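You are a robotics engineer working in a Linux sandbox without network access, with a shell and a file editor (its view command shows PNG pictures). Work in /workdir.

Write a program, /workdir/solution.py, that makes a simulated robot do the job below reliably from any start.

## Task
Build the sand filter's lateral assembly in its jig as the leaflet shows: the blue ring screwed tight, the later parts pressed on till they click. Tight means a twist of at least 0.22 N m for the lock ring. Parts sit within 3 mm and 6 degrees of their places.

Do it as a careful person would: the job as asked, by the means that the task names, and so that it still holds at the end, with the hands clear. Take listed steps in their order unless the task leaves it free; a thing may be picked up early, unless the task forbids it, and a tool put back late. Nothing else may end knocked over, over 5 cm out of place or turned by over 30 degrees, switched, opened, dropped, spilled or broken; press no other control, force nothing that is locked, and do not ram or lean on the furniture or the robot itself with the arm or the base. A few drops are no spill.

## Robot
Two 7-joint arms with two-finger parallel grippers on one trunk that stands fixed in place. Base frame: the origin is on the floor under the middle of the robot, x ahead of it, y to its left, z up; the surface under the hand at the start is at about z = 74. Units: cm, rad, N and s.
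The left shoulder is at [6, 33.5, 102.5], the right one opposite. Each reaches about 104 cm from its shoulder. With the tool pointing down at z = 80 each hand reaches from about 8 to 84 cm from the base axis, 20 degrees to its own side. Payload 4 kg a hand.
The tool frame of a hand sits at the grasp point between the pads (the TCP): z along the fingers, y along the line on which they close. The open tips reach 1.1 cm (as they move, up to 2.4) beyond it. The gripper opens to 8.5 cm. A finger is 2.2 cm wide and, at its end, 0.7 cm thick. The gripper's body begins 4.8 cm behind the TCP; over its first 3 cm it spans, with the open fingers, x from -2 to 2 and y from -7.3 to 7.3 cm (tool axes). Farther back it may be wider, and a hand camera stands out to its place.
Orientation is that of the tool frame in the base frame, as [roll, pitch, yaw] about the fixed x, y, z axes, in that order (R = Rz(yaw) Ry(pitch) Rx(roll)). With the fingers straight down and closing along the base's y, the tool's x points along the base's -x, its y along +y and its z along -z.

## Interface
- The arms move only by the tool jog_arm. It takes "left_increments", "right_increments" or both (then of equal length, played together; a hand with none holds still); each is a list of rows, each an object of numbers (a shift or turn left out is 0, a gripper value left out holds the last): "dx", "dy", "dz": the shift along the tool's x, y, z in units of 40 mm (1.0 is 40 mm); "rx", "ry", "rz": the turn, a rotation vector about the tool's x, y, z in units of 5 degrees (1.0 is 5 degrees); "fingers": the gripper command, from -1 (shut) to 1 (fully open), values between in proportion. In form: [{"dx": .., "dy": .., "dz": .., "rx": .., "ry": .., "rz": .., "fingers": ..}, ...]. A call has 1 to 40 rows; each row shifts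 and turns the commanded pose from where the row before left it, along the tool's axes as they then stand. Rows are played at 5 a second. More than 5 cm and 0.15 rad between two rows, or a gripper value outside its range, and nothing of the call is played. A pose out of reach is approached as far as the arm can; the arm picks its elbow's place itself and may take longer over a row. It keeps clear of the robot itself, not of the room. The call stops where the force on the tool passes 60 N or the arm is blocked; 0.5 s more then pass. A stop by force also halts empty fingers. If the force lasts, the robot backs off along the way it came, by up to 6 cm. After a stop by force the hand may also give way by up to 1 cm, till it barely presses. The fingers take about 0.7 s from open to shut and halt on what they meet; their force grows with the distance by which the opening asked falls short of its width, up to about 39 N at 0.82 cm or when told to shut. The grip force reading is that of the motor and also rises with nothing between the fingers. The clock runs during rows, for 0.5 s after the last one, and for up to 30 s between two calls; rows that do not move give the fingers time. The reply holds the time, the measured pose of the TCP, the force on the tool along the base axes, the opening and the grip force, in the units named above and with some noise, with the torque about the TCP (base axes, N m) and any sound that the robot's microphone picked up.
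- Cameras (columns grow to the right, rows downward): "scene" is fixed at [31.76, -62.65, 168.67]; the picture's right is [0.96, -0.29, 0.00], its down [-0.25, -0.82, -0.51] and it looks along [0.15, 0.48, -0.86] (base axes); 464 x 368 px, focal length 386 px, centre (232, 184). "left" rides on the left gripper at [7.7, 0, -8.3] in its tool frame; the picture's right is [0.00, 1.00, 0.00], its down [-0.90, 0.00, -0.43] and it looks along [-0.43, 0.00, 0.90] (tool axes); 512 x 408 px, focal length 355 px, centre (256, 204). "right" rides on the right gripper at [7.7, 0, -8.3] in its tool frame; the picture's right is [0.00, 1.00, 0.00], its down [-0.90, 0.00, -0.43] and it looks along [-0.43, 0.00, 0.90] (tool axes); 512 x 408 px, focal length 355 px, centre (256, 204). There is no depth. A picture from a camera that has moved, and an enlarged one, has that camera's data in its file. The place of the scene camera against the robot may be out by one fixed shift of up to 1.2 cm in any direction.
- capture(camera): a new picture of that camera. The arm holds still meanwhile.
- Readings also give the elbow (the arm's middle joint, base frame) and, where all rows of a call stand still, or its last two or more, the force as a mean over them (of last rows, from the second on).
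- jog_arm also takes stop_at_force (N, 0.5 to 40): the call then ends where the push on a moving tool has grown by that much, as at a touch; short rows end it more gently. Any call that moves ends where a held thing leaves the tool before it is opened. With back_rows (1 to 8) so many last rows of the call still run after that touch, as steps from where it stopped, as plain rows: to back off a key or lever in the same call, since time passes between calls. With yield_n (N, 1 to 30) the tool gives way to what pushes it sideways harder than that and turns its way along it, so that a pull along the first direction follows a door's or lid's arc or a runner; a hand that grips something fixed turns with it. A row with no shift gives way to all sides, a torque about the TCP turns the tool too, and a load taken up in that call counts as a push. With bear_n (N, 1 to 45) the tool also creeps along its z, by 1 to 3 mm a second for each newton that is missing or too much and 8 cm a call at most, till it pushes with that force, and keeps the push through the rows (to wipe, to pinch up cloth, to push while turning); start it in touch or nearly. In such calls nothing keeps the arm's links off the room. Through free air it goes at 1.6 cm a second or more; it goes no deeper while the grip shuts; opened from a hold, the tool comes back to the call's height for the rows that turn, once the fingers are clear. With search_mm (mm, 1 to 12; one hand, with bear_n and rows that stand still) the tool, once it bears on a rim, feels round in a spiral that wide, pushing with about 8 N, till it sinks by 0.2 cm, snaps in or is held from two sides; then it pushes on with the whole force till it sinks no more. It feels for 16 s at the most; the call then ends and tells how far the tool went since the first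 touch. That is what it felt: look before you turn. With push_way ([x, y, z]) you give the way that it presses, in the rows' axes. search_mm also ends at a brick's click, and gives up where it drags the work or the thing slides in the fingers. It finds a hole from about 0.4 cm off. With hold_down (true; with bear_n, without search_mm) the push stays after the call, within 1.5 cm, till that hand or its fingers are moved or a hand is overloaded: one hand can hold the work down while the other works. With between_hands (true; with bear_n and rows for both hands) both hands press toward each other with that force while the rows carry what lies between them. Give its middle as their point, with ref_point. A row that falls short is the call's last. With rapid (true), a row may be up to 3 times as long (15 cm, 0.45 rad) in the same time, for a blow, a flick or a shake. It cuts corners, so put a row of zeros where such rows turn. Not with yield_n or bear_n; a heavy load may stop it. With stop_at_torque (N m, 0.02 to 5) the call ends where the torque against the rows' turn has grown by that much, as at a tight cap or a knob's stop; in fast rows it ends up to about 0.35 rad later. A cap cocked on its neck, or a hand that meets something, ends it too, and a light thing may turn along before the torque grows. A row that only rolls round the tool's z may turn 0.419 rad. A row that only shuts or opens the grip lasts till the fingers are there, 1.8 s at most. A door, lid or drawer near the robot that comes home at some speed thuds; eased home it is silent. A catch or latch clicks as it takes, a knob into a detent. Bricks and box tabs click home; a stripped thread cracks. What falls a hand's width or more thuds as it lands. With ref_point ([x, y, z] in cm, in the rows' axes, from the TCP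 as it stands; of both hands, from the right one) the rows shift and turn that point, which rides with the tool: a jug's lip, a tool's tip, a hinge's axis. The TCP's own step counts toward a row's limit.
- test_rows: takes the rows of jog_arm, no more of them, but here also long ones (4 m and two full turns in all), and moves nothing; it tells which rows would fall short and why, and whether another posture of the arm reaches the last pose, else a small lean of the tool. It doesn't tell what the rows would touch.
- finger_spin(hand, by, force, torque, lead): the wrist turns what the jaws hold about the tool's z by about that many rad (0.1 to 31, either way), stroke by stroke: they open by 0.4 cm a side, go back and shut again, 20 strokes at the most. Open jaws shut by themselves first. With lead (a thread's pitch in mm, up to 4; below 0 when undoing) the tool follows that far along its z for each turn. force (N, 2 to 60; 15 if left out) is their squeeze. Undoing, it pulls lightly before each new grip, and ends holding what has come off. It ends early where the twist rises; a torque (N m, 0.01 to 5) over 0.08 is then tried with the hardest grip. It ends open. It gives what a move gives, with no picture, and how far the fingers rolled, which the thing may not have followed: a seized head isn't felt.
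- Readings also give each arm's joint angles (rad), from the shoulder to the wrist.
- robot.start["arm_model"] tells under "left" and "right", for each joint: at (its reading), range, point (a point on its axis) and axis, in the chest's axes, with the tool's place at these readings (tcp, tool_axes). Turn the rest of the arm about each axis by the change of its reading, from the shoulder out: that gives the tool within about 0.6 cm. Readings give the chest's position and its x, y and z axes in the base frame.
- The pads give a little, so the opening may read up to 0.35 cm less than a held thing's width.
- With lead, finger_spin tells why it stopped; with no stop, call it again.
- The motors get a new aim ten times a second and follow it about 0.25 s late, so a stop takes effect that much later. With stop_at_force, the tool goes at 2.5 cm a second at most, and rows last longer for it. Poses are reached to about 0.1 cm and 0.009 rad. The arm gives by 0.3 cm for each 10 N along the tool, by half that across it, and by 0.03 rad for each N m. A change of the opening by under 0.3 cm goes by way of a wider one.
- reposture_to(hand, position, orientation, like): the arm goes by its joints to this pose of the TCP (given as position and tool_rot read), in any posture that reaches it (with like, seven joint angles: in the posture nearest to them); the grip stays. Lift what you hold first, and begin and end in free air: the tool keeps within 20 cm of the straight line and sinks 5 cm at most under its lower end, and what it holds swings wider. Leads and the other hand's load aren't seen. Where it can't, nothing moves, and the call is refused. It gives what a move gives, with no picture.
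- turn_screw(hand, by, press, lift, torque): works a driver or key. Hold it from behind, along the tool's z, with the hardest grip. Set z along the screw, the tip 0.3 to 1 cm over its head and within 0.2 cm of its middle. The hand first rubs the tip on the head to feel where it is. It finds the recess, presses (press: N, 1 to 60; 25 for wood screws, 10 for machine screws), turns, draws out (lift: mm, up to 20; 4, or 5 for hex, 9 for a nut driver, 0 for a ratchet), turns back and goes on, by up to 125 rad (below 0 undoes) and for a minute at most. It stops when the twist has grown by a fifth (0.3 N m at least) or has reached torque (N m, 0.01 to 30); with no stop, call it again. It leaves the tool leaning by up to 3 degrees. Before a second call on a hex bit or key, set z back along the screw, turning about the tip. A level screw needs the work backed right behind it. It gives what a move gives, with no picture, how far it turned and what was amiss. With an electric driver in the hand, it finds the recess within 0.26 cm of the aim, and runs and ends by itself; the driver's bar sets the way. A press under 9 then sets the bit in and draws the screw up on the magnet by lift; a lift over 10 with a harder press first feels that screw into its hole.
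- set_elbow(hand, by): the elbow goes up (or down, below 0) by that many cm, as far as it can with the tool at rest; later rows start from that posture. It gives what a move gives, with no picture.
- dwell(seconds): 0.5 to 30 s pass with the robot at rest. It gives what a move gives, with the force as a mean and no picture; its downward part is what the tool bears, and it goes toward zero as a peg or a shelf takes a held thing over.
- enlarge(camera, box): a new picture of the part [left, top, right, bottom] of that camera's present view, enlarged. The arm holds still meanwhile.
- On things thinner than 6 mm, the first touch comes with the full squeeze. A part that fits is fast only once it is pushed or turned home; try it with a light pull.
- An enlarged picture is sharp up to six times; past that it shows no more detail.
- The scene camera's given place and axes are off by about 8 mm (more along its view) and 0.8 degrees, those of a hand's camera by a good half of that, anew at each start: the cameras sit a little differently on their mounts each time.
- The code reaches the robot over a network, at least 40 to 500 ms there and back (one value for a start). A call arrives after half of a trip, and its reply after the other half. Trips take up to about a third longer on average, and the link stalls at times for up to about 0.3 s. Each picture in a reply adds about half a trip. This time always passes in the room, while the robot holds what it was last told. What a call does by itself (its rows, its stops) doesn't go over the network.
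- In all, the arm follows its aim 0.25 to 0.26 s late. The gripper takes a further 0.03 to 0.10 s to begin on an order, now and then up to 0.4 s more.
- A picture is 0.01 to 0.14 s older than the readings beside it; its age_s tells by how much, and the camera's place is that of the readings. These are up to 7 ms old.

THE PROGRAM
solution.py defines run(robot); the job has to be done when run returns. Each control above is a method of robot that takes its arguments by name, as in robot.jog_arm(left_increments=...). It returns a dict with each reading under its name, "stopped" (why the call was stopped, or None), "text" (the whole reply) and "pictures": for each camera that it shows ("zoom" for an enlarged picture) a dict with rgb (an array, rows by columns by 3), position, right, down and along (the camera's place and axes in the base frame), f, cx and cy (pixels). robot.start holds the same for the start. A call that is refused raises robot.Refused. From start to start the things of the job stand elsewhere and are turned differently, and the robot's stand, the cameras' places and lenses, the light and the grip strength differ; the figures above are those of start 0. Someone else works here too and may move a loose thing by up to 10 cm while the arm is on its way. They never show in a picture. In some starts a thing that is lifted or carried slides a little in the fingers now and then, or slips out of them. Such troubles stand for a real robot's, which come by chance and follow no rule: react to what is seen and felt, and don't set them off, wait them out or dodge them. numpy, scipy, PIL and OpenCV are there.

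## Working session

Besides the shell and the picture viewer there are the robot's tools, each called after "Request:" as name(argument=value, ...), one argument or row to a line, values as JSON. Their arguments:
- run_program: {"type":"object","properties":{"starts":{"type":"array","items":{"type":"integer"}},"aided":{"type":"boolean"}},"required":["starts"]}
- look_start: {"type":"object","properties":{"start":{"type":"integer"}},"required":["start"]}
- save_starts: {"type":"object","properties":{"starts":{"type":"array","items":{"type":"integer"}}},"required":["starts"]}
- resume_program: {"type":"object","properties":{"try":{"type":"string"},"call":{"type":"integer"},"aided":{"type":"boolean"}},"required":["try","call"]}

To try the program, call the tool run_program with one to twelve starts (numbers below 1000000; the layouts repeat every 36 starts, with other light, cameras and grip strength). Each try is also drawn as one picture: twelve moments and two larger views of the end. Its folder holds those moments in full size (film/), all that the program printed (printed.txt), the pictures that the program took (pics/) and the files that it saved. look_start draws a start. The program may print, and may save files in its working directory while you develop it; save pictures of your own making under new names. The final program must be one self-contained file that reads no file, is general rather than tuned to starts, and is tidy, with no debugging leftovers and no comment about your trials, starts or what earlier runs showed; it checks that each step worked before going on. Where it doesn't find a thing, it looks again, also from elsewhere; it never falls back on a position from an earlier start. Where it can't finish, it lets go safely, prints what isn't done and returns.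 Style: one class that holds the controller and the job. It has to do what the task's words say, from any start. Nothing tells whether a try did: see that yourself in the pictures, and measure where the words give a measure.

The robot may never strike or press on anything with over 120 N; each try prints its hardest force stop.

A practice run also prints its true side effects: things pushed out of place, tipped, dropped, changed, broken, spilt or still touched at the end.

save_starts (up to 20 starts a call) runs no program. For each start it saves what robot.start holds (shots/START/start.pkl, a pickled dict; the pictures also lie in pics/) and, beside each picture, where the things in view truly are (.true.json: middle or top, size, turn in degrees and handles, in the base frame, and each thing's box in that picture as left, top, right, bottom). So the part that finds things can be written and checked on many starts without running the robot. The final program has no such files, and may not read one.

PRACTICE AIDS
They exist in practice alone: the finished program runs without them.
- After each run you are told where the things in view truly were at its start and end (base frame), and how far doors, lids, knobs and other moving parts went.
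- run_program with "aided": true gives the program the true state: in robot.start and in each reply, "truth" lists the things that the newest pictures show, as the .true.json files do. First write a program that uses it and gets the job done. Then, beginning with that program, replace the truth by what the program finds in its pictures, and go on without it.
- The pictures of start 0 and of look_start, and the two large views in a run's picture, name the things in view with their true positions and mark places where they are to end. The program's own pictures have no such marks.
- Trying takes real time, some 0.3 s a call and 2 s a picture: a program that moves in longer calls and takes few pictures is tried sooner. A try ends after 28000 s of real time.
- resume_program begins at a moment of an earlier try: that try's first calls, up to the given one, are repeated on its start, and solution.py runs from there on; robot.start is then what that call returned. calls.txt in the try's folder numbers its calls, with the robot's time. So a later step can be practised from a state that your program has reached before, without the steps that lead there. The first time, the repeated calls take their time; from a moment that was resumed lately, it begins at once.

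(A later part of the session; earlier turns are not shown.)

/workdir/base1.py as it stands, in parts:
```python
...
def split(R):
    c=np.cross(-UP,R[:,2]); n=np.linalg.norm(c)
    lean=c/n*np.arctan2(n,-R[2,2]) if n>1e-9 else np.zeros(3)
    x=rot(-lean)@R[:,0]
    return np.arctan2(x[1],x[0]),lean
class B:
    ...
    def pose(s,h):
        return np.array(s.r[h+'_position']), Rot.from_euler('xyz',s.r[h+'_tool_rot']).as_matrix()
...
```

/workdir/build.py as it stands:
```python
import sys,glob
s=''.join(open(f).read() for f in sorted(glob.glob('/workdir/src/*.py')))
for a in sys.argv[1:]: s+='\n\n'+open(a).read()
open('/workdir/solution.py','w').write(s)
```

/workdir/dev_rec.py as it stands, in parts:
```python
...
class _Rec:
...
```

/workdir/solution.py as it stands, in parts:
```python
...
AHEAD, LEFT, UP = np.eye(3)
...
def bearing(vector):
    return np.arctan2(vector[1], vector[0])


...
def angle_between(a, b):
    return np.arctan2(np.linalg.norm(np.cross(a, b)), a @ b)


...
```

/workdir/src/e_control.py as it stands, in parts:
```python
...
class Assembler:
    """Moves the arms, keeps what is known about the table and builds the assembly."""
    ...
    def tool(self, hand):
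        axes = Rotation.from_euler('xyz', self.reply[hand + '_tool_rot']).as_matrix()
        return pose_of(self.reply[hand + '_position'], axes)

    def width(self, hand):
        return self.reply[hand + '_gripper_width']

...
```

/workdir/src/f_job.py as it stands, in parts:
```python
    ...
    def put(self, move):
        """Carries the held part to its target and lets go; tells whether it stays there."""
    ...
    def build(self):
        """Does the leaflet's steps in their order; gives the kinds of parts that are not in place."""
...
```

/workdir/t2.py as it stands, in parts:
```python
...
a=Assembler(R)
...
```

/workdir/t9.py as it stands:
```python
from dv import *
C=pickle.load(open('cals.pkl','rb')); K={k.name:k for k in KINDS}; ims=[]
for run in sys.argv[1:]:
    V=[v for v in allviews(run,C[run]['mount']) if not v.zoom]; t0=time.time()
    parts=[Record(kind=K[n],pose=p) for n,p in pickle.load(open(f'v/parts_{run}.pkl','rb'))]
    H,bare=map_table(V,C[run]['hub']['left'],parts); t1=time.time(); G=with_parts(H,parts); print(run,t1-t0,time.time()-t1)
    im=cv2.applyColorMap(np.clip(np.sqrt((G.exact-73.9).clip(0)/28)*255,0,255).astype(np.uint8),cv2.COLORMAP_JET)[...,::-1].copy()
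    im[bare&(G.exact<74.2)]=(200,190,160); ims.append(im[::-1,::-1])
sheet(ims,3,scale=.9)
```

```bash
for run in sys.argv[1:]:
    d,L=load(run); V=[v for v in allviews(run,C[run]['mount']) if not v.zoom]
    a=Assembler(Record(start=L[0][3])); a.hub_seen_by=C[run]['hub']; a.hub=a.hub_seen_by['left']; a.table=a.hub[2,3]-HUB_HEIGHT
    a.loose=[Record(kind=K[n],pose=p,shunned=[],score=1) for n,p in pickle.load(open(f'v/parts_{run}.pkl','rb')) if gap(p,a.hub)<65]
    a.heights,a.bare=map_table(V,a.hub,a.loose); print(run); t0=time.time(); out=[]
    def take(move): return True
    def put(move):
        p=move.part; fitting=any(move.target is s for s in p.kind.seats); T=p.pose@move.grip
        tl=lambda T:round(np.degrees(angle_between(T[:3,2],-UP)))
        out.append(f"{p.kind.name.split()[-1][:5]}{'' if fitting else '>>'+str((a.hub@move.target)[:2,3].round())}({p.pose[0,3]:.0f},{p.pose[1,3]:.0f}){move.hand[0]} c{move.cost:.1f} t{tl(T)}/{tl(move.put)}")
        p.pose=move.put@inverse(move.grip)
        if fitting: p.seat=move.target; a.loose=[o for o in a.loose if o is not p]; a.seated.append(p)
        return True
    a.take,a.put=take,put
    for kind in KINDS:
        for _ in range(12):
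            if not a.open_seats(kind) or not any(p.kind is kind for p in a.loose): break
            a.advance(kind)
    print('  ',' | '.join(out),round(time.time()-t0))
E
export OMP_NUM_THREADS=1 OPENBLAS_NUM_THREADS=1
python3 -c "
from dv import *
print([(k.name,len(k.grips)) for k in KINDS])"
(python3 t10.py 015_start2 015_start8 015_start16 016_start0 016_start4 > v/o1.txt 2>&1 &) ; python3 t10.py 016_start9 016_start10 016_start11 016_start14 016_start15 016_start17 > v/o2.txt 2>&1; sleep 3; cat v/o1.txt v/o2.txt
```

```text
[('lateral', 84), ('hub cover', 7), ('lock ring', 7), ('air bleed tube', 21), ('bleed screen', 21), ('standpipe', 78), ('diffuser cup', 19), ('sand shield', 7)]
015_start2
   later(52,38)l c1.3 t0/0 | later(50,19)l c1.0 t3/0 | later(47,-46)r c1.6 t8/0 | later(54,-45)r c1.5 t2/0 | later(77,32)l c2.0 t8/0 | stand>>[ 66. -31.](60,-16)r c3.2 t0/0 | later(42,12)r c2.3 t15/15 | later(57,-26)l c2.7 t17/17 | later(77,-13)r c5.9 t21/15 | cover(74,18)l c1.8 t1/0 | ring(67,32)l c0.5 t2/0 | tube(74,-29)r c0.5 t10/10 | scree(66,-49)r c1.2 t9/10 | stand(66,-31)r c0.3 t0/0 | cup(74,-48)r c0.7 t9/10 | shiel(68,41)l c0.9 t9/10 26
015_start8
   later(32,-23)l c1.2 t3/0 | later(63,56)l c1.3 t4/0 | later(32,26)r c1.0 t6/0 | later(44,-12)r c3.0 t16/15 | later(49,-17)l c3.4 t8/0 | later(54,-17)r c4.0 t31/30 | later(44,35)r c4.8 t20/15 | later(49,34)l c3.8 t1/8 | cover(61,36)l c1.4 t0/0 | ring(36,53)l c0.7 t8/10 | tube(71,-12)r c0.5 t10/10 | scree(37,73)l c3.9 t20/20 | stand(61,-7)r c2.9 t52/30 | cup(56,-29)r c0.5 t0/0 | shiel(46,52)l c0.5 t1/0 18
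015_start16
   later(48,8)r c2.0 t8/0 | later(52,-14)l c2.2 t8/0 | later(60,16)l c3.3 t15/0 | later(59,-40)r c1.2 t0/0 | later(66,-26)r c0.9 t1/0 | later(51,27)l c1.1 t1/0 | later(86,39)l c3.0 t14/15 | later(46,-27)r c3.7 t14/15 | cover(78,25)l c2.1 t9/10 | ring(50,44)l c0.7 t1/0 | tube(81,-16)r c1.1 t21/20 | scree(71,-40)r c1.2 t9/10 | stand(86,-33)r c2.0 t20/20 | cup(78,-34)r c0.7 t9/10 | shiel(61,44)l c1.1 t9/10 14
016_start0
   later(50,35)l c1.2 t1/0 | later(36,-21)l c1.1 t8/0 | later(39,-44)r c1.3 t8/0 | later(36,-31)r c1.4 t8/0 | later(37,36)l c1.5 t8/0 | later(69,-16)r c1.7 t8/0 | later(31,-6)l c1.7 t8/0 | later(35,11)r c2.0 t8/0 | cover(64,21)l c0.3 t1/0 | ring(68,-3)r c1.6 t0/0 | tube(64,-28)r c0.3 t0/0 | scree(46,-42)r c1.1 t9/10 | stand(51,-26)r c0.2 t0/0 | cup(56,-44)r c0.4 t1/0 | shiel(69,40)l c0.6 t0/0 17
016_start4
   later(66,-32)r c1.1 t1/0 | later(29,-15)l c1.0 t4/0 | later(45,25)l c1.2 t1/0 | later(35,27)r c1.3 t2/0 | later(61,-14)l c2.2 t8/0 | later(28,32)l c2.3 t17/15 | stand>>[66. 40.](55,2)l c4.1 t0/0 | later(47,-24)l c1.7 t8/0 | later(36,18)r c3.2 t14/15 | cover(59,26)l c0.3 t1/0 | ring(53,41)l c0.5 t1/0 | tube(56,-24)r c0.3 t1/0 | scree(46,-36)r c1.1 t8/10 | stand(66,40)l c0.5 t0/0 | cup(36,-39)r c0.7 t10/10 | shiel(43,46)l c0.7 t9/10 33
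016_start9
   later(61,-21)r c0.9 t1/0 | later(36,-24)l c1.2 t2/0 | later(57,35)l c1.0 t5/0 | later(65,-35)r c1.5 t1/0 | later(38,-13)r c2.1 t8/0 | later(36,18)l c2.5 t17/15 | later(45,33)l c3.0 t8/0 | later(40,33)l c1.9 t16/15 | cover(62,23)l c0.4 t0/0 | ring(71,44)l c0.5 t1/0 | tube(73,-15)r c0.5 t10/10 | scree(69,-33)r c1.2 t10/10 | stand(68,2)l c0.8 t10/10 | cup(37,-35)r c0.8 t10/10 | shiel(40,48)l c0.7 t1/0 19
016_start10
   later(57,53)l c1.1 t0/0 | later(56,43)l c1.2 t0/0 | later(53,-42)r c1.2 t1/0 | later(39,19)r c1.1 t6/0 | later(51,30)l c0.9 t1/0 | later(67,-15)r c1.2 t1/0 | later(40,-35)r c1.8 t8/0 | later(38,-5)l c3.1 t17/17 | cover(67,24)l c0.3 t0/0 | ring(69,43)l c0.4 t2/0 | tube(71,-22)r c0.4 t1/0 | scree(51,-13)r c1.6 t20/20 | stand(85,-38)r c10.7 t23/90 | cup(63,-33)r c0.5 t0/0 | shiel(41,49)l c0.8 t1/0 18
016_start11
   later(50,-44)r c1.1 t1/0 | later(42,10)r c1.3 t0/0 | later(45,26)l c1.3 t11/0 | later(45,-22)l c1.7 t17/15 | later(51,-31)r c2.7 t1/0 | later(56,-31)r c1.4 t1/0 | later(55,18)l c2.7 t1/0 | later(60,18)l c1.8 t1/8 | cover(75,16)l c2.8 t10/10 | ring(63,31)l c0.4 t1/0 | tube(74,-23)r c1.0 t20/20 | stand>>[ 70. -42.](79,-26)r c7.1 t20/20 | scree(89,-27)r c6.6 t31/30 | stand(70,-42)r c0.6 t10/10 | shiel(52,44)l c1.4 t10/10 18
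016_start14
   later(42,-18)l c2.7 t15/0 | later(61,-22)r c3.0 t15/0 | later(40,8)r c0.9 t0/0 | later(56,-31)r c0.9 t2/0 | later(43,33)l c1.3 t8/0 | later(38,-50)r c1.7 t0/0 | later(46,20)l c2.6 t2/0 | later(51,20)l c1.2 t2/0 | cover(68,23)l c1.9 t0/0 | ring(69,43)l c0.5 t2/0 | tube(79,-23)r c1.1 t10/10 | scree(75,-37)r c1.2 t10/10 | stand(55,-47)r c4.8 t14/75 | cup(63,-43)r c0.5 t1/0 | shiel(59,40)l c0.7 t9/10 16
016_start15
   later(38,-3)l c2.3 t15/15 | later(61,53)l c1.2 t0/0 | later(58,-24)r c1.0 t0/0 | later(50,31)l c1.1 t1/0 | later(49,-21)r c1.0 t1/0 | later(38,38)l c1.3 t9/0 | later(37,-23)l c1.8 t8/0 | later(41,17)l c2.4 t17/15 | cover(71,23)l c2.1 t0/0 | ring(81,42)l c1.3 t9/10 | tube(71,-16)r c0.5 t10/10 | scree(79,-29)r c1.3 t10/10 | stand(76,-12)r c25.9 t15/90 | cup(52,-36)r c0.5 t0/0 | shiel(49,44)l c0.5 t1/0 18
016_start17
   later(41,-17)l c0.9 t1/0 | later(30,-19)l c1.2 t3/0 | later(31,23)r c1.0 t5/0 | later(51,36)l c0.9 t1/0 | later(65,-3)l c1.5 t1/0 | later(42,36)l c3.4 t8/0 | later(37,36)l c1.8 t8/0 | later(57,-18)r c3.5 t14/15 | cover(65,28)l c1.4 t1/0 | ring(69,42)l c0.4 t2/0 | tube(63,-14)r c0.3 t0/0 | scree(70,-17)r c1.1 t10/10 | stand(69,10)l c0.6 t10/10 | cup(45,-28)r c0.7 t1/0 | shiel(45,50)l c0.5 t0/0 20
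```

```bash
cd /workdir && cat > dev_log.py <<'E'
import traceback as _tb
_KEY={'lateral':'slotted','hub cover':'cover','lock ring':'lock ring','air bleed tube':'bleed tube','bleed screen':'screen','standpipe':'standpipe','diffuser cup':'cup','sand shield':'shield'}
_S=Record(score=[],a=None,f=None,truth=None)
_lk=likeness
def likeness(k,p,v):
    s=_lk(k,p,v); _S.score.append(s); return s
def _say(*x):
    print(f"[{_S.rec.n:3d} {_S.a.reply['clock']:4.0f}]",*x,file=_S.f,flush=True)
def _f(v): return '('+','.join(f'{x:.2f}' for x in v)+')'
def _err(kind,pose):
    T=[t for t in _S.truth or [] if _KEY[kind.name] in t['name'] and 'board' not in t['name']]
    if not T: return ''
    return ' err'+_f(min((pose[:3,3]-t['centre'] for t in T),key=np.linalg.norm))
def _tilt(T): return round(np.degrees(angle_between(T[:3,2],-UP)))
def _wrap(name,pre=None,post=None):
    fn=getattr(Assembler,name)
    def w(self,*a,**k):
        c=pre(self,*a,**k) if pre else None
        _S.score=[]; r=fn(self,*a,**k)
        if post: post(self,r,c,*a,**k)
        return r
    setattr(Assembler,name,w)
def _sc(): return ' lk '+' '.join(f'{s:.2f}' for s in _S.score[-10:])
_wrap('take',lambda s,m:_say('TAKE',m.part.kind.name,m.hand,_f(m.part.pose[:3,3]),f'cost {m.cost:.1f} tilt {_tilt(m.part.pose@m.grip)}/{_tilt(m.put)} ->',_f(m.target[:3,3])),lambda s,r,c,m:_say('  took',r,'w',s.width(m.hand)))
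_wrap('put',None,lambda s,r,c,m:_say('  PUT',r))
_wrap('observe',None,lambda s,r,c,h,p:_say('  obs',None if r is None else round(r,2),_f(p.pose[:3,3]),_sc(),_err(p.kind,p.pose)))
_wrap('measure_hold',None,lambda s,r,c,h:_say('  hold',round(r,2),_f(s.held.hold[:3,3]),_f(s.held.hold[:3,2]),_sc(),_err(s.held.kind,s.tool(h)@s.held.hold)))
_wrap('lower',None,lambda s,r,c,h,g,f:_say('  lower',r,_f(s.tool(h)[:3,3]-g[:3,3])))
_wrap('sits',None,lambda s,r,c,p,seat:_say('  sits',r,_f(p.pose[:3,3]-(s.hub@seat)[:3,3]),round(np.degrees(angle_between(p.pose[:3,2],(s.hub@seat)[:3,2])),1)))
_wrap('inspect',None,lambda s,r,c,p:_say('  inspect',p.kind.name,r,f'was {p.score:.2f}',_f(p.pose[:3,3]),_f(p.pose[:3,2]),_sc(),_err(p.kind,p.pose)))
_wrap('find_again',lambda s,p:_say('  FIND_AGAIN',p.kind.name,_f(p.pose[:3,3])))
_wrap('survey',lambda s:_say('SURVEY'))
_wrap('put_away',lambda s,h:_say('  PUT_AWAY'))
_wrap('take_stock',None,lambda s,r,c,v:_say('  stock',' '.join(f"{p.kind.name.split()[-1][:4]}({p.pose[0,3]:.0f},{p.pose[1,3]:.0f},{p.pose[2,3]:.1f})" for p in s.loose)))
_wrap('calibrate_hand',None,lambda s,r,c,h,j,e:_say('cal',h,r,*((_f(s.hub_seen_by[h][:3,3]),round(np.degrees(bearing(s.hub_seen_by[h][:3,0])),2),_f(s.mount[h][:3,3])) if r else ())))
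_wrap('tighten',None,lambda s,r,c,p:_say('TIGHTEN',r))
_wrap('travel',None,lambda s,r,c,h,g,o=None:r or _say('  TRAVEL SHORT',_f(s.tool(h)[:3,3]),_f(g[:3,3]),s.reply[h+'_joint angles']))
def run(robot):
    _S.f=open('dev.txt','w'); _S.rec=rec=_Rec(robot); put=rec.put
    def tap(name,kw,r,full=False):
        put(name,kw,r,full)
        if r.get('truth'): _S.truth=r['truth']
        t=r.get('text','')
        if name in('finger_spin',) or r.get('stopped') or 'heard' in t or 'search_mm' in kw:
            keep=[l.strip() for l in t.split('\n') if not l.startswith(('left_','right_','chest','clock','truth')) and l.strip()]
            _say('    ~',name,'search' if 'search_mm' in kw else '',' | '.join(keep)[:260])
    rec.put=tap
    _S.a=a=Assembler(rec)
    try: a.run()
    except Exception: _say(_tb.format_exc()); print(_tb.format_exc()[-600:])
    _pk.dump(dict(mount=a.mount,hub=a.hub_seen_by),open('cal.pkl','wb'))
    print('clock',a.reply['clock'],'calls',rec.n)
E
python3 build.py dev_rec.py dev_log.py && python3 -c "import solution" && wc -l solution.py
```

```text
1378 solution.py
```

Request:
run_program(
  starts=[0,1,5,7],
  aided=true,
)

```text
start 0: the program ran to its end; ended at 956 s after 356 calls; force stops 0; side effects: none; picture: runs/017_start0/film.png
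truly, at the start (base frame, cm): slotted lateral middle [36.8, 36.1, 75.2], turned 98.0 degrees; slotted lateral middle [30.4, -5.5, 75.2], turned -83.0 degrees; slotted lateral middle [34.9, 11.4, 75.2], turned 176.0 degrees; slotted lateral middle [49.7, 34.8, 75.2], turned -164.0 degrees; slotted lateral middle [36.3, -31.0, 76.1], turned -90.0 degrees; slotted lateral middle [36.3, -20.7, 75.2], turned 171.0 degrees; slotted lateral middle [69.0, -16.0, 75.2], turned -115.0 degrees; slotted lateral middle [38.8, -44.3, 75.2], turned -109.0 degrees; hub cover middle [64.3, 20.6, 74.9], turned -49.0 degrees; lock ring middle [68.2, -3.4, 74.8], turned -27.0 degrees; standpipe middle [50.5, -25.9, 84.4], turned 6.0 degrees; air bleed tube middle [63.8, -28.4, 82.0], turned -58.0 degrees; bleed screen middle [46.4, -42.2, 75.3], turned 30.0 degrees; diffuser cup middle [56.3, -44.2, 76.5], turned 174.0 degrees; sand shield middle [69.3, 40.1, 75.4], turned -133.0 degrees; filter hub middle [49.5, -5.5, 78.5], turned -90.0 degrees
truly, at the end (base frame, cm): slotted lateral middle [53.3, 3.4, 77.1], turned 66.0 degrees; slotted lateral middle [58.5, -1.9, 77.1], turned 20.0 degrees; slotted lateral middle [45.8, 3.4, 77.1], turned 113.0 degrees; slotted lateral middle [40.5, -1.8, 77.1], turned 158.0 degrees; slotted lateral middle [45.8, -14.4, 77.1], turned -112.0 degrees; slotted lateral middle [40.5, -9.2, 77.1], turned -158.0 degrees; slotted lateral middle [58.4, -9.3, 77.1], turned -24.0 degrees; slotted lateral middle [53.3, -14.4, 77.1], turned -67.0 degrees; hub cover middle [49.5, -5.5, 79.7], turned -89.0 degrees; lock ring middle [49.5, -5.5, 81.4], turned -65.0 degrees; standpipe middle [49.5, -5.5, 87.7], turned 30.0 degrees; air bleed tube middle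 [45.8, -5.5, 83.4], turned -24.0 degrees; bleed screen middle [45.8, -5.5, 90.2], turned 76.0 degrees; diffuser cup middle [49.5, -5.5, 97.7], turned -143.0 degrees; sand shield middle [49.5, -5.5, 101.0], turned -179.0 degrees; twin comparator block middle [45.5, 60.5, 78.0], turned -86.0 degrees
The assembly is complete.
clock 955.5 calls 356

start 1: the program ran to its end; ended at 1515 s after 591 calls; force stops 0; side effects: none; picture: runs/017_start1/film.png
truly, at the start (base frame, cm): slotted lateral middle [36.6, 4.0, 75.2], turned -77.0 degrees; slotted lateral middle [41.1, 28.8, 76.1], turned -3.0 degrees; slotted lateral middle [40.1, 19.3, 75.2], turned -155.0 degrees; slotted lateral middle [64.8, 46.1, 75.2], turned -80.0 degrees; slotted lateral middle [46.4, -33.8, 75.2], turned -139.0 degrees; slotted lateral middle [42.3, -13.2, 75.8], turned 31.0 degrees; slotted lateral middle [71.8, -7.9, 75.2], turned -29.0 degrees; slotted lateral middle [55.7, -21.0, 76.1], turned -90.0 degrees; hub cover middle [68.9, 28.8, 74.9], turned -51.0 degrees; lock ring middle [51.1, 43.9, 74.8], turned 137.0 degrees; standpipe middle [66.6, -32.6, 83.5], turned 92.0 degrees; air bleed tube middle [68.7, -18.2, 82.0], turned -93.0 degrees; diffuser cup middle [58.8, -35.1, 76.5], turned -13.0 degrees; sand shield middle [41.2, 45.4, 75.4], turned -53.0 degrees; lateral board middle [48.5, -21.0, 74.6], turned -90.0 degrees; lateral board middle [48.5, 30.0, 74.6], turned -90.0 degrees
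truly, at the end (base frame, cm): slotted lateral middle [50.7, -4.4, 77.1], turned -114.0 degrees; slotted lateral middle [63.4, 8.2, 77.1], turned 22.0 degrees; slotted lateral middle [45.5, 8.3, 77.1], turned 156.0 degrees; slotted lateral middle [45.6, 0.8, 77.1], turned -158.0 degrees; slotted lateral middle [63.5, 0.8, 77.1], turned -23.0 degrees; slotted lateral middle [50.8, 13.4, 77.1], turned 112.0 degrees; slotted lateral middle [58.2, 13.4, 77.1], turned 67.0 degrees; slotted lateral middle [58.3, -4.3, 77.1], turned -67.0 degrees; hub cover middle [54.5, 4.6, 79.7], turned -89.0 degrees; lock ring middle [54.5, 4.5, 81.4], turned 85.0 degrees; standpipe middle [54.5, 4.5, 87.7], turned 138.0 degrees; air bleed tube middle [50.8, 4.4, 83.4], turned -65.0 degrees; bleed screen middle [50.8, 4.4, 90.2], turned -34.0 degrees; diffuser cup middle [59.2, -22.2, 76.8], turned -138.0 degrees; sand shield middle [41.2, 45.4, 75.4], turned -53.0 degrees; pipe stand middle [68.6, -21.7, 76.1], turned -93.0 degrees
Not done: diffuser cup, sand shield
clock 1514.6 calls 591

start 5: the program ran to its end; ended at 707 s after 244 calls; force stops 0; side effects: none; picture: runs/017_start5/film.png
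truly, at the start (base frame, cm): slotted lateral middle [32.4, 13.8, 75.2], turned -77.0 degrees; slotted lateral middle [39.9, 22.6, 76.1], turned -89.0 degrees; slotted lateral middle [44.7, 24.4, 76.1], turned 89.0 degrees; slotted lateral middle [49.5, 24.3, 76.1], turned 89.0 degrees; slotted lateral middle [55.1, -24.0, 75.2], turned 72.0 degrees; slotted lateral middle [39.6, -27.9, 76.1], turned -79.0 degrees; slotted lateral middle [44.3, -27.0, 76.1], turned -79.0 degrees; slotted lateral middle [41.6, -41.5, 75.2], turned -157.0 degrees; hub cover middle [62.5, 23.5, 74.9], turned -50.0 degrees; lock ring middle [54.5, 48.1, 74.8], turned -44.0 degrees; standpipe middle [33.9, -10.7, 83.5], turned 67.0 degrees; air bleed tube middle [63.2, -20.1, 82.0], turned -79.0 degrees; bleed screen middle [63.7, -12.8, 75.3], turned 3.0 degrees; diffuser cup middle [82.0, -32.3, 76.5], turned -54.0 degrees; sand shield middle [44.5, 38.9, 75.4], turned 14.0 degrees; filter hub middle [49.5, -0.5, 78.5], turned -90.0 degrees
truly, at the end (base frame, cm): slotted lateral middle [53.1, -9.5, 77.1], turned -67.0 degrees; slotted lateral middle [40.5, -4.1, 77.1], turned -157.0 degrees; slotted lateral middle [45.8, 8.6, 77.1], turned 113.0 degrees; slotted lateral middle [53.4, 8.4, 77.1], turned 67.0 degrees; slotted lateral middle [40.5, 3.4, 77.1], turned 158.0 degrees; slotted lateral middle [58.5, -4.4, 77.1], turned -23.0 degrees; slotted lateral middle [58.4, 3.1, 77.1], turned 24.0 degrees; slotted lateral middle [45.9, -9.5, 77.1], turned -110.0 degrees; hub cover middle [49.4, -0.5, 79.7], turned -91.0 degrees; lock ring middle [49.5, -0.5, 81.5], turned 57.0 degrees; standpipe middle [33.9, -10.7, 83.5], turned 67.0 degrees; bleed screen middle [63.7, -12.8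, 75.3], turned 3.0 degrees; diffuser cup middle [82.0, -32.3, 76.5], turned -54.0 degrees; sand shield middle [44.5, 38.9, 75.4], turned 14.0 degrees; filter hub middle [49.5, -0.5, 78.5], turned -91.0 degrees; pink washcloth middle [50.9, -67.3, 75.8]
REFUSED jog_arm row 1 steps farther than a row can; nothing moved
(self.tool(hand), goal) < 1
           ~~~~~~~~~^^^^^^^^^^^^^^^^^^^^
  File "solution.py", line 847, in play
    self.reply = self.robot.jog_arm(**{hand + '_increments': rows}, **options)
                 ~~~~~~~~~~~~~~~~~~^^^^^^^^^^^^^^^^^^^^^^^^^^^^^^^^^^^^^^^^^^^
  File "solution.py", line 1320, in call
    try: r=fn(**kw)
           ~~^^^^^^
    return self._answer()
           ~~~~~~~~~~~~^^
Refused: row 1 steps farther than a row can; nothing moved

clock 706.5 calls 243

start 7: the program ran to its end; ended at 143 s after 51 calls; force stops 0; side effects: none; picture: runs/017_start7/film.png
truly, at the start (base frame, cm): slotted lateral middle [36.3, 20.0, 76.1], turned 90.0 degrees; slotted lateral middle [41.1, 20.0, 76.1], turned 90.0 degrees; slotted lateral middle [31.8, 6.7, 75.2], turned -83.0 degrees; slotted lateral middle [46.2, 38.8, 75.2], turned 64.0 degrees; slotted lateral middle [36.5, -31.1, 76.1], turned -30.0 degrees; slotted lateral middle [34.5, -18.8, 75.2], turned 112.0 degrees; slotted lateral middle [45.6, -44.9, 75.2], turned -8.0 degrees; slotted lateral middle [70.6, -26.9, 75.2], turned 87.0 degrees; hub cover middle [66.1, 22.2, 74.9], turned -57.0 degrees; lock ring middle [66.7, 38.2, 74.8], turned 173.0 degrees; standpipe middle [60.9, -22.8, 83.5], turned 107.0 degrees; air bleed tube middle [62.4, -28.2, 82.0], turned -97.0 degrees; bleed screen middle [32.5, -43.4, 75.3], turned 135.0 degrees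; diffuser cup middle [60.6, -46.5, 76.5], turned 15.0 degrees; sand shield middle [37.0, 33.7, 75.4], turned -92.0 degrees; lateral board middle [43.5, 20.0, 74.6], turned -90.0 degrees
truly, at the end (base frame, cm): slotted lateral middle [36.3, 20.0, 76.1], turned 90.0 degrees; slotted lateral middle [41.1, 20.0, 76.1], turned 90.0 degrees; slotted lateral middle [31.8, 6.7, 75.2], turned -83.0 degrees; slotted lateral middle [46.2, 38.8, 75.2], turned 64.0 degrees; slotted lateral middle [36.5, -31.1, 76.1], turned -30.0 degrees; slotted lateral middle [34.5, -18.8, 75.2], turned 112.0 degrees; slotted lateral middle [45.6, -44.9, 75.2], turned -8.0 degrees; slotted lateral middle [70.6, -26.9, 75.2], turned 87.0 degrees; hub cover middle [66.1, 22.2, 74.9], turned -57.0 degrees; lock ring middle [66.7, 38.2, 74.8], turned 173.0 degrees; standpipe middle [60.9, -22.8, 83.5], turned 107.0 degrees; air bleed tube middle [62.4, -28.2, 82.0], turned -97.0 degrees; bleed screen middle [32.5, -43.4, 75.3], turned 135.0 degrees; diffuser cup middle [60.6, -46.5, 76.5], turned 15.0 degrees; sand shield middle [37.0, 33.7, 75.4], turned -92.0 degrees; twin comparator block middle [45.5, 60.5, 78.0], turned -86.0 degrees
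REFUSED jog_arm row 4 steps farther than a row can; nothing moved
(self.tool(hand), goal) < 1
           ~~~~~~~~~^^^^^^^^^^^^^^^^^^^^
  File "solution.py", line 847, in play
    self.reply = self.robot.jog_arm(**{hand + '_increments': rows}, **options)
                 ~~~~~~~~~~~~~~~~~~^^^^^^^^^^^^^^^^^^^^^^^^^^^^^^^^^^^^^^^^^^^
  File "solution.py", line 1320, in call
    try: r=fn(**kw)
           ~~^^^^^^
    return self._answer()
           ~~~~~~~~~~~~^^
Refused: row 4 steps farther than a row can; nothing moved

clock 142.4 calls 50
```

```bash
cd /workdir && cut -c1-200 runs/017_start0/dev.txt
```

```text
[  0    0] SURVEY
[ 30   68] cal right True (49.57,-5.48,78.47) -179.93 (-0.52,0.14,0.29)
[ 43  104] cal left True (49.61,-5.54,78.40) -179.97 (-0.12,-0.12,-0.08)
[ 48  123]   inspect diffuser cup True was 0.37 (56.34,-44.22,76.53) (-0.00,0.00,1.00)  lk 0.85 0.06  err(0.04,-0.02,0.03)
[ 52  140]   inspect standpipe True was 0.83 (50.58,-25.86,84.50) (-0.00,0.00,1.00)  lk 0.86 0.56  err(0.08,0.04,0.10)
[ 56  148]   inspect bleed screen True was 0.77 (46.45,-42.18,75.33) (-0.01,0.00,1.00)  lk 0.91  err(0.05,0.02,0.03)
[ 60  157]   inspect air bleed tube True was 0.58 (63.89,-28.22,82.10) (0.00,-0.04,1.00)  lk 0.75 0.69 0.57  err(0.09,0.18,0.10)
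[ 64  165]   inspect lock ring True was 0.75 (68.27,-3.43,74.84) (0.00,0.01,1.00)  lk 0.96  err(0.07,-0.03,0.04)
[ 69  178]   inspect hub cover True was 0.83 (64.41,20.56,74.95) (0.00,0.00,1.00)  lk 0.91 0.79 0.79 0.79 0.79 0.79 0.79 0.80  err(0.11,-0.04,0.05)
[ 69  178]   stock shie(69,40,75.3) cup(56,-44,76.5) stan(51,-26,84.5) scre(46,-42,75.3) tube(64,-28,82.1) ring(68,-3,74.8) cove(64,21,75.0) late(50,35,75.1) late(37,36,75.1) late(36,-31,76.3) late(31
[ 69  178] TAKE lateral left (49.84,34.72,75.10) cost 1.2 tilt 1/0 -> (8.99,-3.72,-1.40)
[ 71  208]   obs 0.28 (49.84,34.76,75.29)  lk 0.99  err(0.14,-0.04,0.09)
[ 73  209]   obs 0.1 (49.84,34.80,75.34)  lk 0.99  err(0.14,-0.00,0.14)
[ 75  212]   obs 0.22 (49.82,34.79,75.21)  lk 0.96  err(0.12,-0.01,0.01)
[ 77  216]   took True w 2.55
[ 79  220]   hold 0.09 (-0.06,-0.05,1.81) (-1.00,0.00,-0.01)  lk 0.92  err(0.07,-0.04,-0.04)
[ 81  221]     ~ jog_arm  left joints allow a turn about the tool's z of: [4.363, -3.491] | stopped in row 24 (left hand): the force on the tool changed by as much as was asked; the commanded pose now
[ 81  226]   lower True (0.13,-0.00,0.17)
[ 84  229]   obs 0.18 (40.77,-1.91,77.18)  lk 0.96  err(0.17,-0.01,0.08)
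[ 84  229]   sits True (0.16,-0.08,0.18) 1.2
[ 84  229]   sits True (0.16,-0.08,0.18) 1.2
[ 84  229]   PUT True
[ 84  229] TAKE lateral right (38.91,-44.31,75.33) cost 1.3 tilt 8/0 -> (-3.72,8.99,-1.40)
[ 87  248]   obs 0.21 (38.87,-44.27,75.42)  lk 0.96  err(0.07,0.03,0.22)
[ 89  249]   obs 0.1 (38.87,-44.29,75.44)  lk 0.98  err(0.07,0.01,0.24)
[ 91  252]   obs 0.15 (38.85,-44.31,75.35)  lk 0.97  err(0.05,-0.01,0.15)
[ 93  256]   took True w 2.56
[ 95  261]   hold 0.15 (-0.11,0.05,1.89) (-1.00,-0.00,-0.01)  lk 0.85  err(0.02,-0.05,0.10)
[ 97  262]   hold 0.01 (-0.11,0.05,1.90) (-1.00,-0.00,-0.01)  lk 0.83  err(0.01,-0.04,0.12)
[ 99  263]     ~ jog_arm  right joints allow a turn about the tool's z of: [5.411, -2.269] | stopped in row 24 (right hand): the force on the tool changed by as much as was asked; the commanded pose n
[ 99  269]   lower True (-0.04,0.16,0.20)
[102  272]   obs 0.68 (53.42,-14.68,77.08)  lk 0.72  err(0.12,-0.28,-0.02)
[102  272]   sits True (0.08,-0.15,0.09) 3.5
[102  272]   sits True (0.08,-0.15,0.09) 3.5
[102  272]   PUT True
[102  272] TAKE lateral left (36.39,-20.71,75.28) cost 1.2 tilt 8/0 -> (8.99,3.72,-1.40)
[105  292]   obs 0.11 (36.44,-20.71,75.33)  lk 0.97  err(0.14,-0.01,0.13)
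[107  295]   obs 0.16 (36.44,-20.68,75.22)  lk 0.95  err(0.14,0.02,0.02)
[109  298]   took True w 2.55
[111  301]   hold 0.04 (-0.05,0.03,1.75) (-1.00,0.00,-0.01)  lk 0.90  err(0.06,-0.01,-0.00)
[113  302]     ~ jog_arm  left joints allow a turn about the tool's z of: [5.061, -2.443] | stopped in row 25 (left hand): the force on the tool changed by as much as was asked; the commanded pose now
[113  308]   lower True (0.09,0.03,0.21)
[116  311]   obs 0.23 (40.71,-9.11,77.15)  lk 0.93  err(0.11,-0.01,0.05)
[116  311]   sits True (0.09,0.16,0.15) 1.1
[116  311]   sits True (0.09,0.16,0.15) 1.1
[116  311]   PUT True
[116  311] TAKE lateral right (36.43,-30.99,76.26) cost 1.4 tilt 8/0 -> (3.72,8.99,-1.40)
[119  328]   obs 0.17 (36.39,-30.96,76.33)  lk 0.98  err(0.09,0.04,0.23)
[121  329]   obs 0.1 (36.34,-30.95,76.29)  lk 0.97  err(0.04,0.05,0.19)
[123  332]   obs 0.1 (36.33,-30.97,76.24)  lk 0.98  err(0.03,0.03,0.14)
[125  336]   took True w 2.54
[127  340]   hold 0.05 (0.13,0.03,1.72) (-1.00,0.00,-0.00)  lk 0.86  err(0.03,0.06,0.14)
[129  341]     ~ jog_arm  right joints allow a turn about the tool's z of: [4.887, -3.316] | stopped in row 23 (right hand): the force on the tool changed by as much as was asked; the commanded pose n
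[130  346]     ~ jog_arm search right joints allow a turn about the tool's z of: [4.887, -3.316] | the right tool went since the first touch: [0.11, -0.23, -0.03]
[130  363]   lower True (0.04,-0.13,0.22)
[133  367]   obs 0.22 (45.97,-14.62,77.27)  lk 0.97  err(0.07,-0.02,0.17)
[133  367]   sits True (0.08,-0.09,0.28) 1.7
[133  367]   sits True (0.08,-0.09,0.28) 1.7
[133  367]   PUT True
[133  367] TAKE lateral right (69.09,-16.00,75.28) cost 1.7 tilt 8/0 -> (-8.99,3.72,-1.40)
[135  372]   obs 0.26 (69.02,-15.91,75.42)  lk 0.95  err(0.02,0.09,0.22)
[137  374]   obs 0.04 (69.02,-15.92,75.43)  lk 0.94  err(0.02,0.08,0.23)
[139  377]   obs 0.15 (69.03,-15.95,75.37)  lk 0.91  err(0.03,0.05,0.17)
[141  381]   took True w 2.62
[143  385]   hold 0.08 (1.14,0.00,1.58) (-1.00,0.01,0.01)  lk 0.87  err(0.02,-0.06,0.17)
[145  386]     ~ jog_arm  right joints allow a turn about the tool's z of: [5.934, -1.396] | stopped in row 24 (right hand): the force on the tool changed by as much as was asked; the commanded pose n
[146  392]     ~ jog_arm search right joints allow a turn about the tool's z of: [5.934, -1.396] | the right tool went since the first touch: [-0.1, -0.26, -0.04]
[146  409]   lower True (-0.01,-0.23,0.21)
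[149  412]   obs 0.25 (58.49,-9.44,77.37)  lk 0.93  err(-0.01,-0.04,0.17)
[149  412]   sits False (-0.11,-0.18,0.37) 1.6
[153  423]   inspect lateral True was 0.92 (58.59,-9.43,77.20) (0.92,-0.40,-0.01)  lk 0.90 0.74  err(0.09,-0.03,0.00)
[153  423]   sits True (-0.00,-0.17,0.21) 1.0
[153  423]   PUT True
[153  423] TAKE lateral left (36.86,36.01,75.14) cost 1.5 tilt 8/0 -> (-3.72,-8.99,-1.40)
[156  435]   obs 0.21 (36.86,36.00,75.31)  lk 0.96  err(0.06,-0.10,0.11)
[158  437]   obs 0.08 (36.88,36.03,75.33)  lk 0.97  err(0.08,-0.07,0.13)
[160  440]   obs 0.15 (36.87,36.01,75.25)  lk 0.92  err(0.07,-0.09,0.05)
[162  443]   took True w 2.61
[164  447]   hold 0.14 (-0.07,-0.12,1.95) (-1.00,0.00,-0.01)  lk 0.87  err(0.10,-0.09,0.04)
[166  448]   hold 0.04 (-0.09,-0.14,1.95) (-1.00,-0.00,-0.01)  lk 0.88  err(0.13,-0.04,-0.02)
[168  450]     ~ jog_arm  left joints allow a turn about the tool's z of: [2.269, -5.236] | stopped in row 25 (left hand): the force on the tool changed by as much as was asked; the commanded pose now
[168  455]   lower True (0.04,-0.06,0.23)
[171  459]   obs 0.95 (53.66,3.81,76.84)  lk 0.82  err(0.26,0.41,-0.26)
[171  459]   sits False (0.33,0.36,-0.15) 3.8
[175  468]   inspect lateral True was 0.96 (53.47,3.40,77.10) (0.39,0.92,-0.02)  lk 0.94 0.78  err(0.07,0.00,0.00)
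[175  468]   sits True (0.14,-0.05,0.10) 1.0
[175  468]   PUT True
[175  468] TAKE lateral right (35.04,11.32,75.29) cost 1.8 tilt 8/0 -> (3.72,-8.99,-1.40)
[178  482]   obs 0.26 (35.03,11.34,75.41)  lk 0.98  err(0.13,-0.06,0.21)
[180  483]   obs 0.07 (35.03,11.33,75.43)  lk 0.97  err(0.13,-0.07,0.23)
[182  487]   obs 0.2 (34.98,11.33,75.35)  lk 0.97  err(0.08,-0.07,0.15)
[184  490]   took True w 2.54
[186  494]   hold 0.07 (-0.04,-0.05,1.77) (-1.00,-0.01,-0.00)  lk 0.92  err(0.08,-0.03,0.17)
[188  495]     ~ jog_arm  right joints allow a turn about the tool's z of: [1.92, -5.76] | stopped in row 24 (right hand): the force on the tool changed by as much as was asked; the commanded pose now
[189  500]     ~ jog_arm search right joints allow a turn about the tool's z of: [1.92, -5.76] | the right tool went since the first touch: [0.13, -0.21, 0.01]
[189  517]   lower True (0.15,-0.18,0.25)
[192  521]   obs 0.98 (45.64,3.71,77.05)  lk 0.66  err(-0.16,0.41,-0.05)
[192  521]   sits False (-0.24,0.27,0.05) 4.8
[196  531]   inspect lateral True was 0.92 (45.85,3.36,77.10) (-0.40,0.92,-0.01)  lk 0.87 0.74  err(0.05,0.06,0.00)
[196  531]   sits True (-0.03,-0.09,0.11) 1.1
[196  531]   PUT True
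[196  531] TAKE lateral left (30.53,-5.54,75.46) cost 2.1 tilt 15/0 -> (-8.99,-3.72,-1.40)
[199  543]   obs 0.48 (30.48,-5.68,75.22)  lk 0.95  err(0.08,-0.18,0.02)
[201  544]   obs 0.07 (30.48,-5.66,75.19)  lk 0.99  err(0.08,-0.16,-0.01)
[203  548]   obs 0.05 (30.48,-5.64,75.18)  lk 0.91  err(0.08,-0.14,-0.02)
[205  551]   took True w 2.5
[207  556]   hold 0.19 (-0.22,0.10,1.65) (1.00,-0.00,-0.00)  lk 0.94  err(0.11,0.01,-0.05)
[209  557]   hold 0.08 (-0.23,0.06,1.71) (1.00,-0.00,-0.00)  lk 0.95  err(0.12,0.04,-0.07)
[211  558]     ~ jog_arm  left joints allow a turn about the tool's z of: [4.363, -2.618] | stopped in row 25 (left hand): the force on the tool changed by as much as was asked; the commanded pose now
[211  564]   lower True (-0.08,-0.11,0.10)
[214  567]   obs 0.11 (58.56,-1.91,77.15)  lk 0.97  err(0.16,-0.01,-0.05)
[214  567]   sits True (-0.03,-0.10,0.15) 0.6
[214  567]   sits True (-0.03,-0.10,0.15) 0.6
[214  567]   PUT True
[214  567] TAKE hub cover left (64.41,20.56,74.95) cost 1.3 tilt 0/0 -> (0.00,0.00,1.20)
[216  572]   obs 0.2 (64.39,20.58,74.78)  lk 0.96  err(0.09,-0.02,-0.12)
[218  573]   obs 0.04 (64.36,20.56,74.78)  lk 0.95  err(0.06,-0.04,-0.12)
[220  576]   obs 0.04 (64.38,20.57,74.81)  lk 0.90  err(0.08,-0.03,-0.09)
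[222  580]   took True w 5.3
[224  583]   hold 0.22 (-0.02,-0.14,1.89) (-0.01,0.00,-1.00)  lk 0.90  err(0.10,-0.11,-0.05)
[226  584]   hold 0.04 (-0.01,-0.17,1.89) (-0.01,0.00,-1.00)  lk 0.90  err(0.09,-0.07,-0.05)
[228  586]     ~ jog_arm  left joints allow a turn about the tool's z of: [2.269, -5.061] | stopped in row 24 (left hand): the force on the tool changed by as much as was asked; the commanded pose now
[228  591]   lower True (0.04,0.09,0.05)
[231  594]   obs 0.07 (49.63,-5.47,79.67)  lk 0.81  err(0.03,-0.07,-0.03)
[231  594]   sits True (0.02,0.07,0.08) 0.3
[231  594]   sits True (0.02,0.07,0.08) 0.3
[231  594]   PUT True
[231  594] TAKE lock ring right (68.27,-3.43,74.84) cost 1.5 tilt 0/0 -> (0.00,0.00,3.80)
[235  612]   obs 0.1 (68.21,-3.44,74.81)  lk 0.91  err(0.01,-0.04,0.01)
[237  615]   obs 0.08 (68.25,-3.44,74.76)  lk 0.86  err(0.05,-0.04,-0.04)
[239  618]   took True w 5.79
[241  622]   hold 0.12 (-0.06,0.02,1.78) (0.01,-0.00,-1.00)  lk 0.90  err(0.06,-0.05,-0.04)
[243  622]     ~ jog_arm  right joints allow a turn about the tool's z of: [6.109, -1.745] | stopped in row 12 (right hand): the force on the tool changed by as much as was asked; the commanded pose n
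[244  626]     ~ jog_arm search right joints allow a turn about the tool's z of: [6.109, -1.571] | the right tool went since the first touch: [0.1, -0.25, -0.27]
[244  643]   lower True (-0.03,-0.02,-0.03)
[247  646]   obs 0.06 (49.53,-5.51,82.27)  lk 0.97  err(0.03,-0.01,-0.03)
[247  646]   sits True (-0.08,0.03,0.07) 0.3
[247  646]   sits True (-0.08,0.03,0.07) 0.3
[247  646]   PUT True
[250  654]     ~ finger_spin  fingers rolled: 16.057 | strokes: 6
[256  733]   inspect lock ring True was 0.75 (49.61,-5.47,81.49) (0.00,0.00,1.00)  lk 1.00  err(0.11,0.03,-0.01)
[259  740]     ~ finger_spin  fingers rolled: 2.862 | strokes: 3 | stopped: the twist at the wrist rose to the torque asked for
[264  769]   inspect lock ring True was 0.75 (49.57,-5.48,81.39) (0.00,0.00,1.00)  lk 1.00  err(0.07,0.02,-0.01)
[264  769]   sits True (-0.04,0.06,0.09) 0.1
[264  769] TIGHTEN True
[264  769] TAKE air bleed tube right (63.89,-28.22,82.10) cost 0.3 tilt 2/0 -> (3.70,0.00,4.90)
[266  776]   obs 0.12 (63.88,-28.18,82.04)  lk 0.82  err(0.08,0.22,0.04)
[268  779]   obs 0.08 (63.87,-28.24,82.00)  lk 0.84  err(0.07,0.16,0.00)
[270  783]   took True w 1.19
[272  786]   hold 0.67 (-0.26,-0.12,5.96) (0.05,0.03,-1.00)  lk 0.82  err(-0.03,0.02,0.07)
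[274  787]   hold 0.16 (-0.21,-0.12,6.02) (0.04,0.03,-1.00)  lk 0.85  err(-0.08,0.08,0.03)
[276  788]   hold 0.18 (-0.28,-0.12,5.98) (0.05,0.03,-1.00)  lk 0.83  err(0.00,0.01,0.07)
[278  789]   hold 0.07 (-0.26,-0.10,6.00) (0.04,0.03,-1.00)  lk 0.86  err(-0.06,0.02,0.08)
[280  790]     ~ jog_arm  right joints allow a turn about the tool's z of: [5.585, -2.269] | stopped in row 13 (right hand): the force on the tool changed by as much as was asked; the commanded pose n
[281  794]     ~ jog_arm search right joints allow a turn about the tool's z of: [5.585, -2.269] | the right tool went since the first touch: [-0.07, -0.04, -2.51] | heard: snap | stopped in row 2 (ri
[281  797]   lower True (0.01,-0.04,0.13)
[284  800]   obs 0.11 (45.76,-5.58,83.50)  lk 0.86  err(-0.04,0.02,0.10)
[284  800]   sits True (-0.15,-0.04,0.20) 0.6
[284  800]   sits True (-0.15,-0.04,0.20) 0.6
[284  800]   PUT True
[284  800] TAKE bleed screen right (46.45,-42.18,75.33) cost 1.3 tilt 10/10 -> (3.70,0.00,11.70)
[286  807]   obs 0.07 (46.44,-42.20,75.37)  lk 0.93  err(0.04,-0.00,0.07)
[288  810]   obs 0.26 (46.31,-42.18,75.22)  lk 0.96  err(-0.09,0.02,-0.08)
[290  814]   took True w 1.59
[292  819]   hold 0.09 (-0.27,0.06,1.97) (-0.17,-0.01,-0.99)  lk 0.92  err(0.07,-0.08,-0.07)
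[294  820]     ~ jog_arm  right joints allow a turn about the tool's z of: [3.84, -3.84] | heard: snap | stopped in row 16 (right hand): the force on the tool changed by as much as was asked; the comm
[294  824]   lower True (-0.08,-0.10,0.04)
[297  827]   obs 0.19 (45.88,-5.50,90.32)  lk 0.91  err(0.08,-0.00,0.12)
[297  827]   sits True (-0.02,0.04,0.22) 0.5
[297  827]   sits True (-0.02,0.04,0.22) 0.5
[297  827]   PUT True
[297  827] TAKE standpipe right (50.58,-25.86,84.50) cost 0.2 tilt 0/0 -> (0.00,0.00,9.20)
[299  831]   obs 0.08 (50.59,-25.88,84.44)  lk 0.86  err(0.09,0.02,0.04)
[301  834]   obs 0.06 (50.59,-25.89,84.44)  lk 0.81  err(0.09,0.01,0.04)
[303  837]   took True w 3.18
[305  842]   hold 0.13 (0.03,-0.04,9.87) (-0.01,0.00,-1.00)  lk 0.85  err(0.03,0.01,-0.01)
[307  843]   hold 0.05 (0.00,-0.04,9.88) (-0.01,0.00,-1.00)  lk 0.82  err(-0.01,0.02,-0.06)
[309  844]     ~ jog_arm  right joints allow a turn about the tool's z of: [3.491, -4.189] | heard: snap | stopped in row 26 (right hand): the force on the tool changed by as much as was asked; the co
[309  850]   lower True (-0.06,0.01,0.02)
[312  853]   obs 0.3 (49.71,-5.42,87.79)  lk 0.73  err(0.21,0.08,0.09)
[312  853]   sits True (0.10,0.12,0.19) 0.6
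[312  853]   sits True (0.10,0.12,0.19) 0.6
[312  853]   PUT True
[312  853] TAKE diffuser cup right (56.34,-44.22,76.53) cost 0.5 tilt 0/0 -> (0.00,0.00,19.20)
[314  859]   obs 0.09 (56.30,-44.21,76.47)  lk 0.84  err(0.00,-0.01,-0.03)
[316  862]   obs 0.04 (56.30,-44.21,76.48)  lk 0.88  err(0.00,-0.01,-0.02)
[318  867]   took True w 5.61
[320  872]   hold 0.33 (0.02,0.06,2.71) (-0.04,-0.00,-1.00)  lk 0.41 0.40 0.20 0.17 0.10 0.28 0.20 0.12 0.18 0.08  err(0.13,0.03,-0.15)
[322  874]   hold 0.1 (0.05,0.07,2.65) (-0.04,-0.01,-1.00)  lk 0.27 0.28 0.23 0.16 0.05 0.11 0.21 0.12 0.21 -0.01  err(0.12,0.00,-0.14)
[324  876]     ~ jog_arm  right joints allow a turn about the tool's z of: [3.84, -2.967] | stopped in row 12 (right hand): the force on the tool changed by as much as was asked; the commanded pose no
[325  878]     ~ jog_arm search right joints allow a turn about the tool's z of: [3.84, -2.967] | the right tool went since the first touch: [0.17, 0.04, -0.07]
[325  896]   lower False (0.01,-0.17,1.94)
[327  898]   hold 0.25 (0.03,0.04,2.54) (-0.08,0.00,-1.00)  lk 0.44 0.25 0.25 0.09 0.07 0.12 0.12 0.14 0.12 0.08  err(0.03,-0.04,-0.03)
[329  900]   hold 0.3 (0.16,0.06,2.60) (-0.13,0.00,-0.99)  lk 0.37 0.36 0.30 0.13 0.09 0.31 0.12 0.13 0.16 0.03  err(0.09,-0.00,-0.13)
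[331  902]   hold 0.32 (0.02,0.04,2.52) (-0.08,0.00,-1.00)  lk 0.45 0.44 0.33 0.09 0.06 0.14 0.16 0.19 0.15 -0.01  err(0.03,0.00,-0.05)
[333  903]   hold 0.31 (0.16,0.03,2.61) (-0.13,-0.00,-0.99)  lk 0.38 0.38 0.29 0.14 0.09 0.29 0.12 0.06 0.16 0.01  err(0.08,0.04,-0.10)
[335  905]     ~ jog_arm  right joints allow a turn about the tool's z of: [3.84, -2.967] | stopped in row 13 (right hand): the force on the tool changed by as much as was asked; the commanded pose no
[336  908]     ~ jog_arm search right joints allow a turn about the tool's z of: [3.84, -2.967] | the right tool went since the first touch: [-0.02, 0.06, -0.1] | heard: snap | stopped in row 2 (right
[336  912]   lower True (0.00,-0.00,-0.06)
[339  915]   obs 0.15 (49.52,-5.52,97.66)  lk 0.77  err(0.02,-0.02,-0.04)
[339  915]   sits True (-0.09,0.03,0.06) 0.1
[339  915]   sits True (-0.09,0.03,0.06) 0.1
[339  915]   PUT True
[339  915] TAKE sand shield left (69.46,40.03,75.34) cost 0.6 tilt 0/0 -> (0.00,0.00,22.50)
[342  927]   obs 0.08 (69.45,40.06,75.30)  lk 0.98  err(0.15,-0.04,-0.10)
[344  931]   obs 0.08 (69.44,40.02,75.33)  lk 0.91  err(0.14,-0.08,-0.07)
[346  934]   took True w 1.75
[348  940]   hold 0.15 (-0.10,-0.12,2.31) (-0.00,0.00,-1.00)  lk 0.98  err(0.11,-0.11,-0.07)
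[350  941]   hold 0.02 (-0.09,-0.11,2.31) (-0.00,-0.00,-1.00)  lk 0.98  err(0.11,-0.08,-0.04)
[352  942]     ~ jog_arm  left joints allow a turn about the tool's z of: [1.571, -5.236] | heard: snap | stopped in row 15 (left hand): the force on the tool changed by as much as was asked; the comm
[352  946]   lower True (-0.02,0.01,0.08)
[355  949]   obs 0.11 (49.61,-5.58,100.93)  lk 0.97  err(0.11,-0.08,-0.07)
[355  949]   sits True (0.00,-0.03,0.04) 1.5
[355  949]   sits True (0.00,-0.03,0.04) 1.5
[355  949]   PUT True
```

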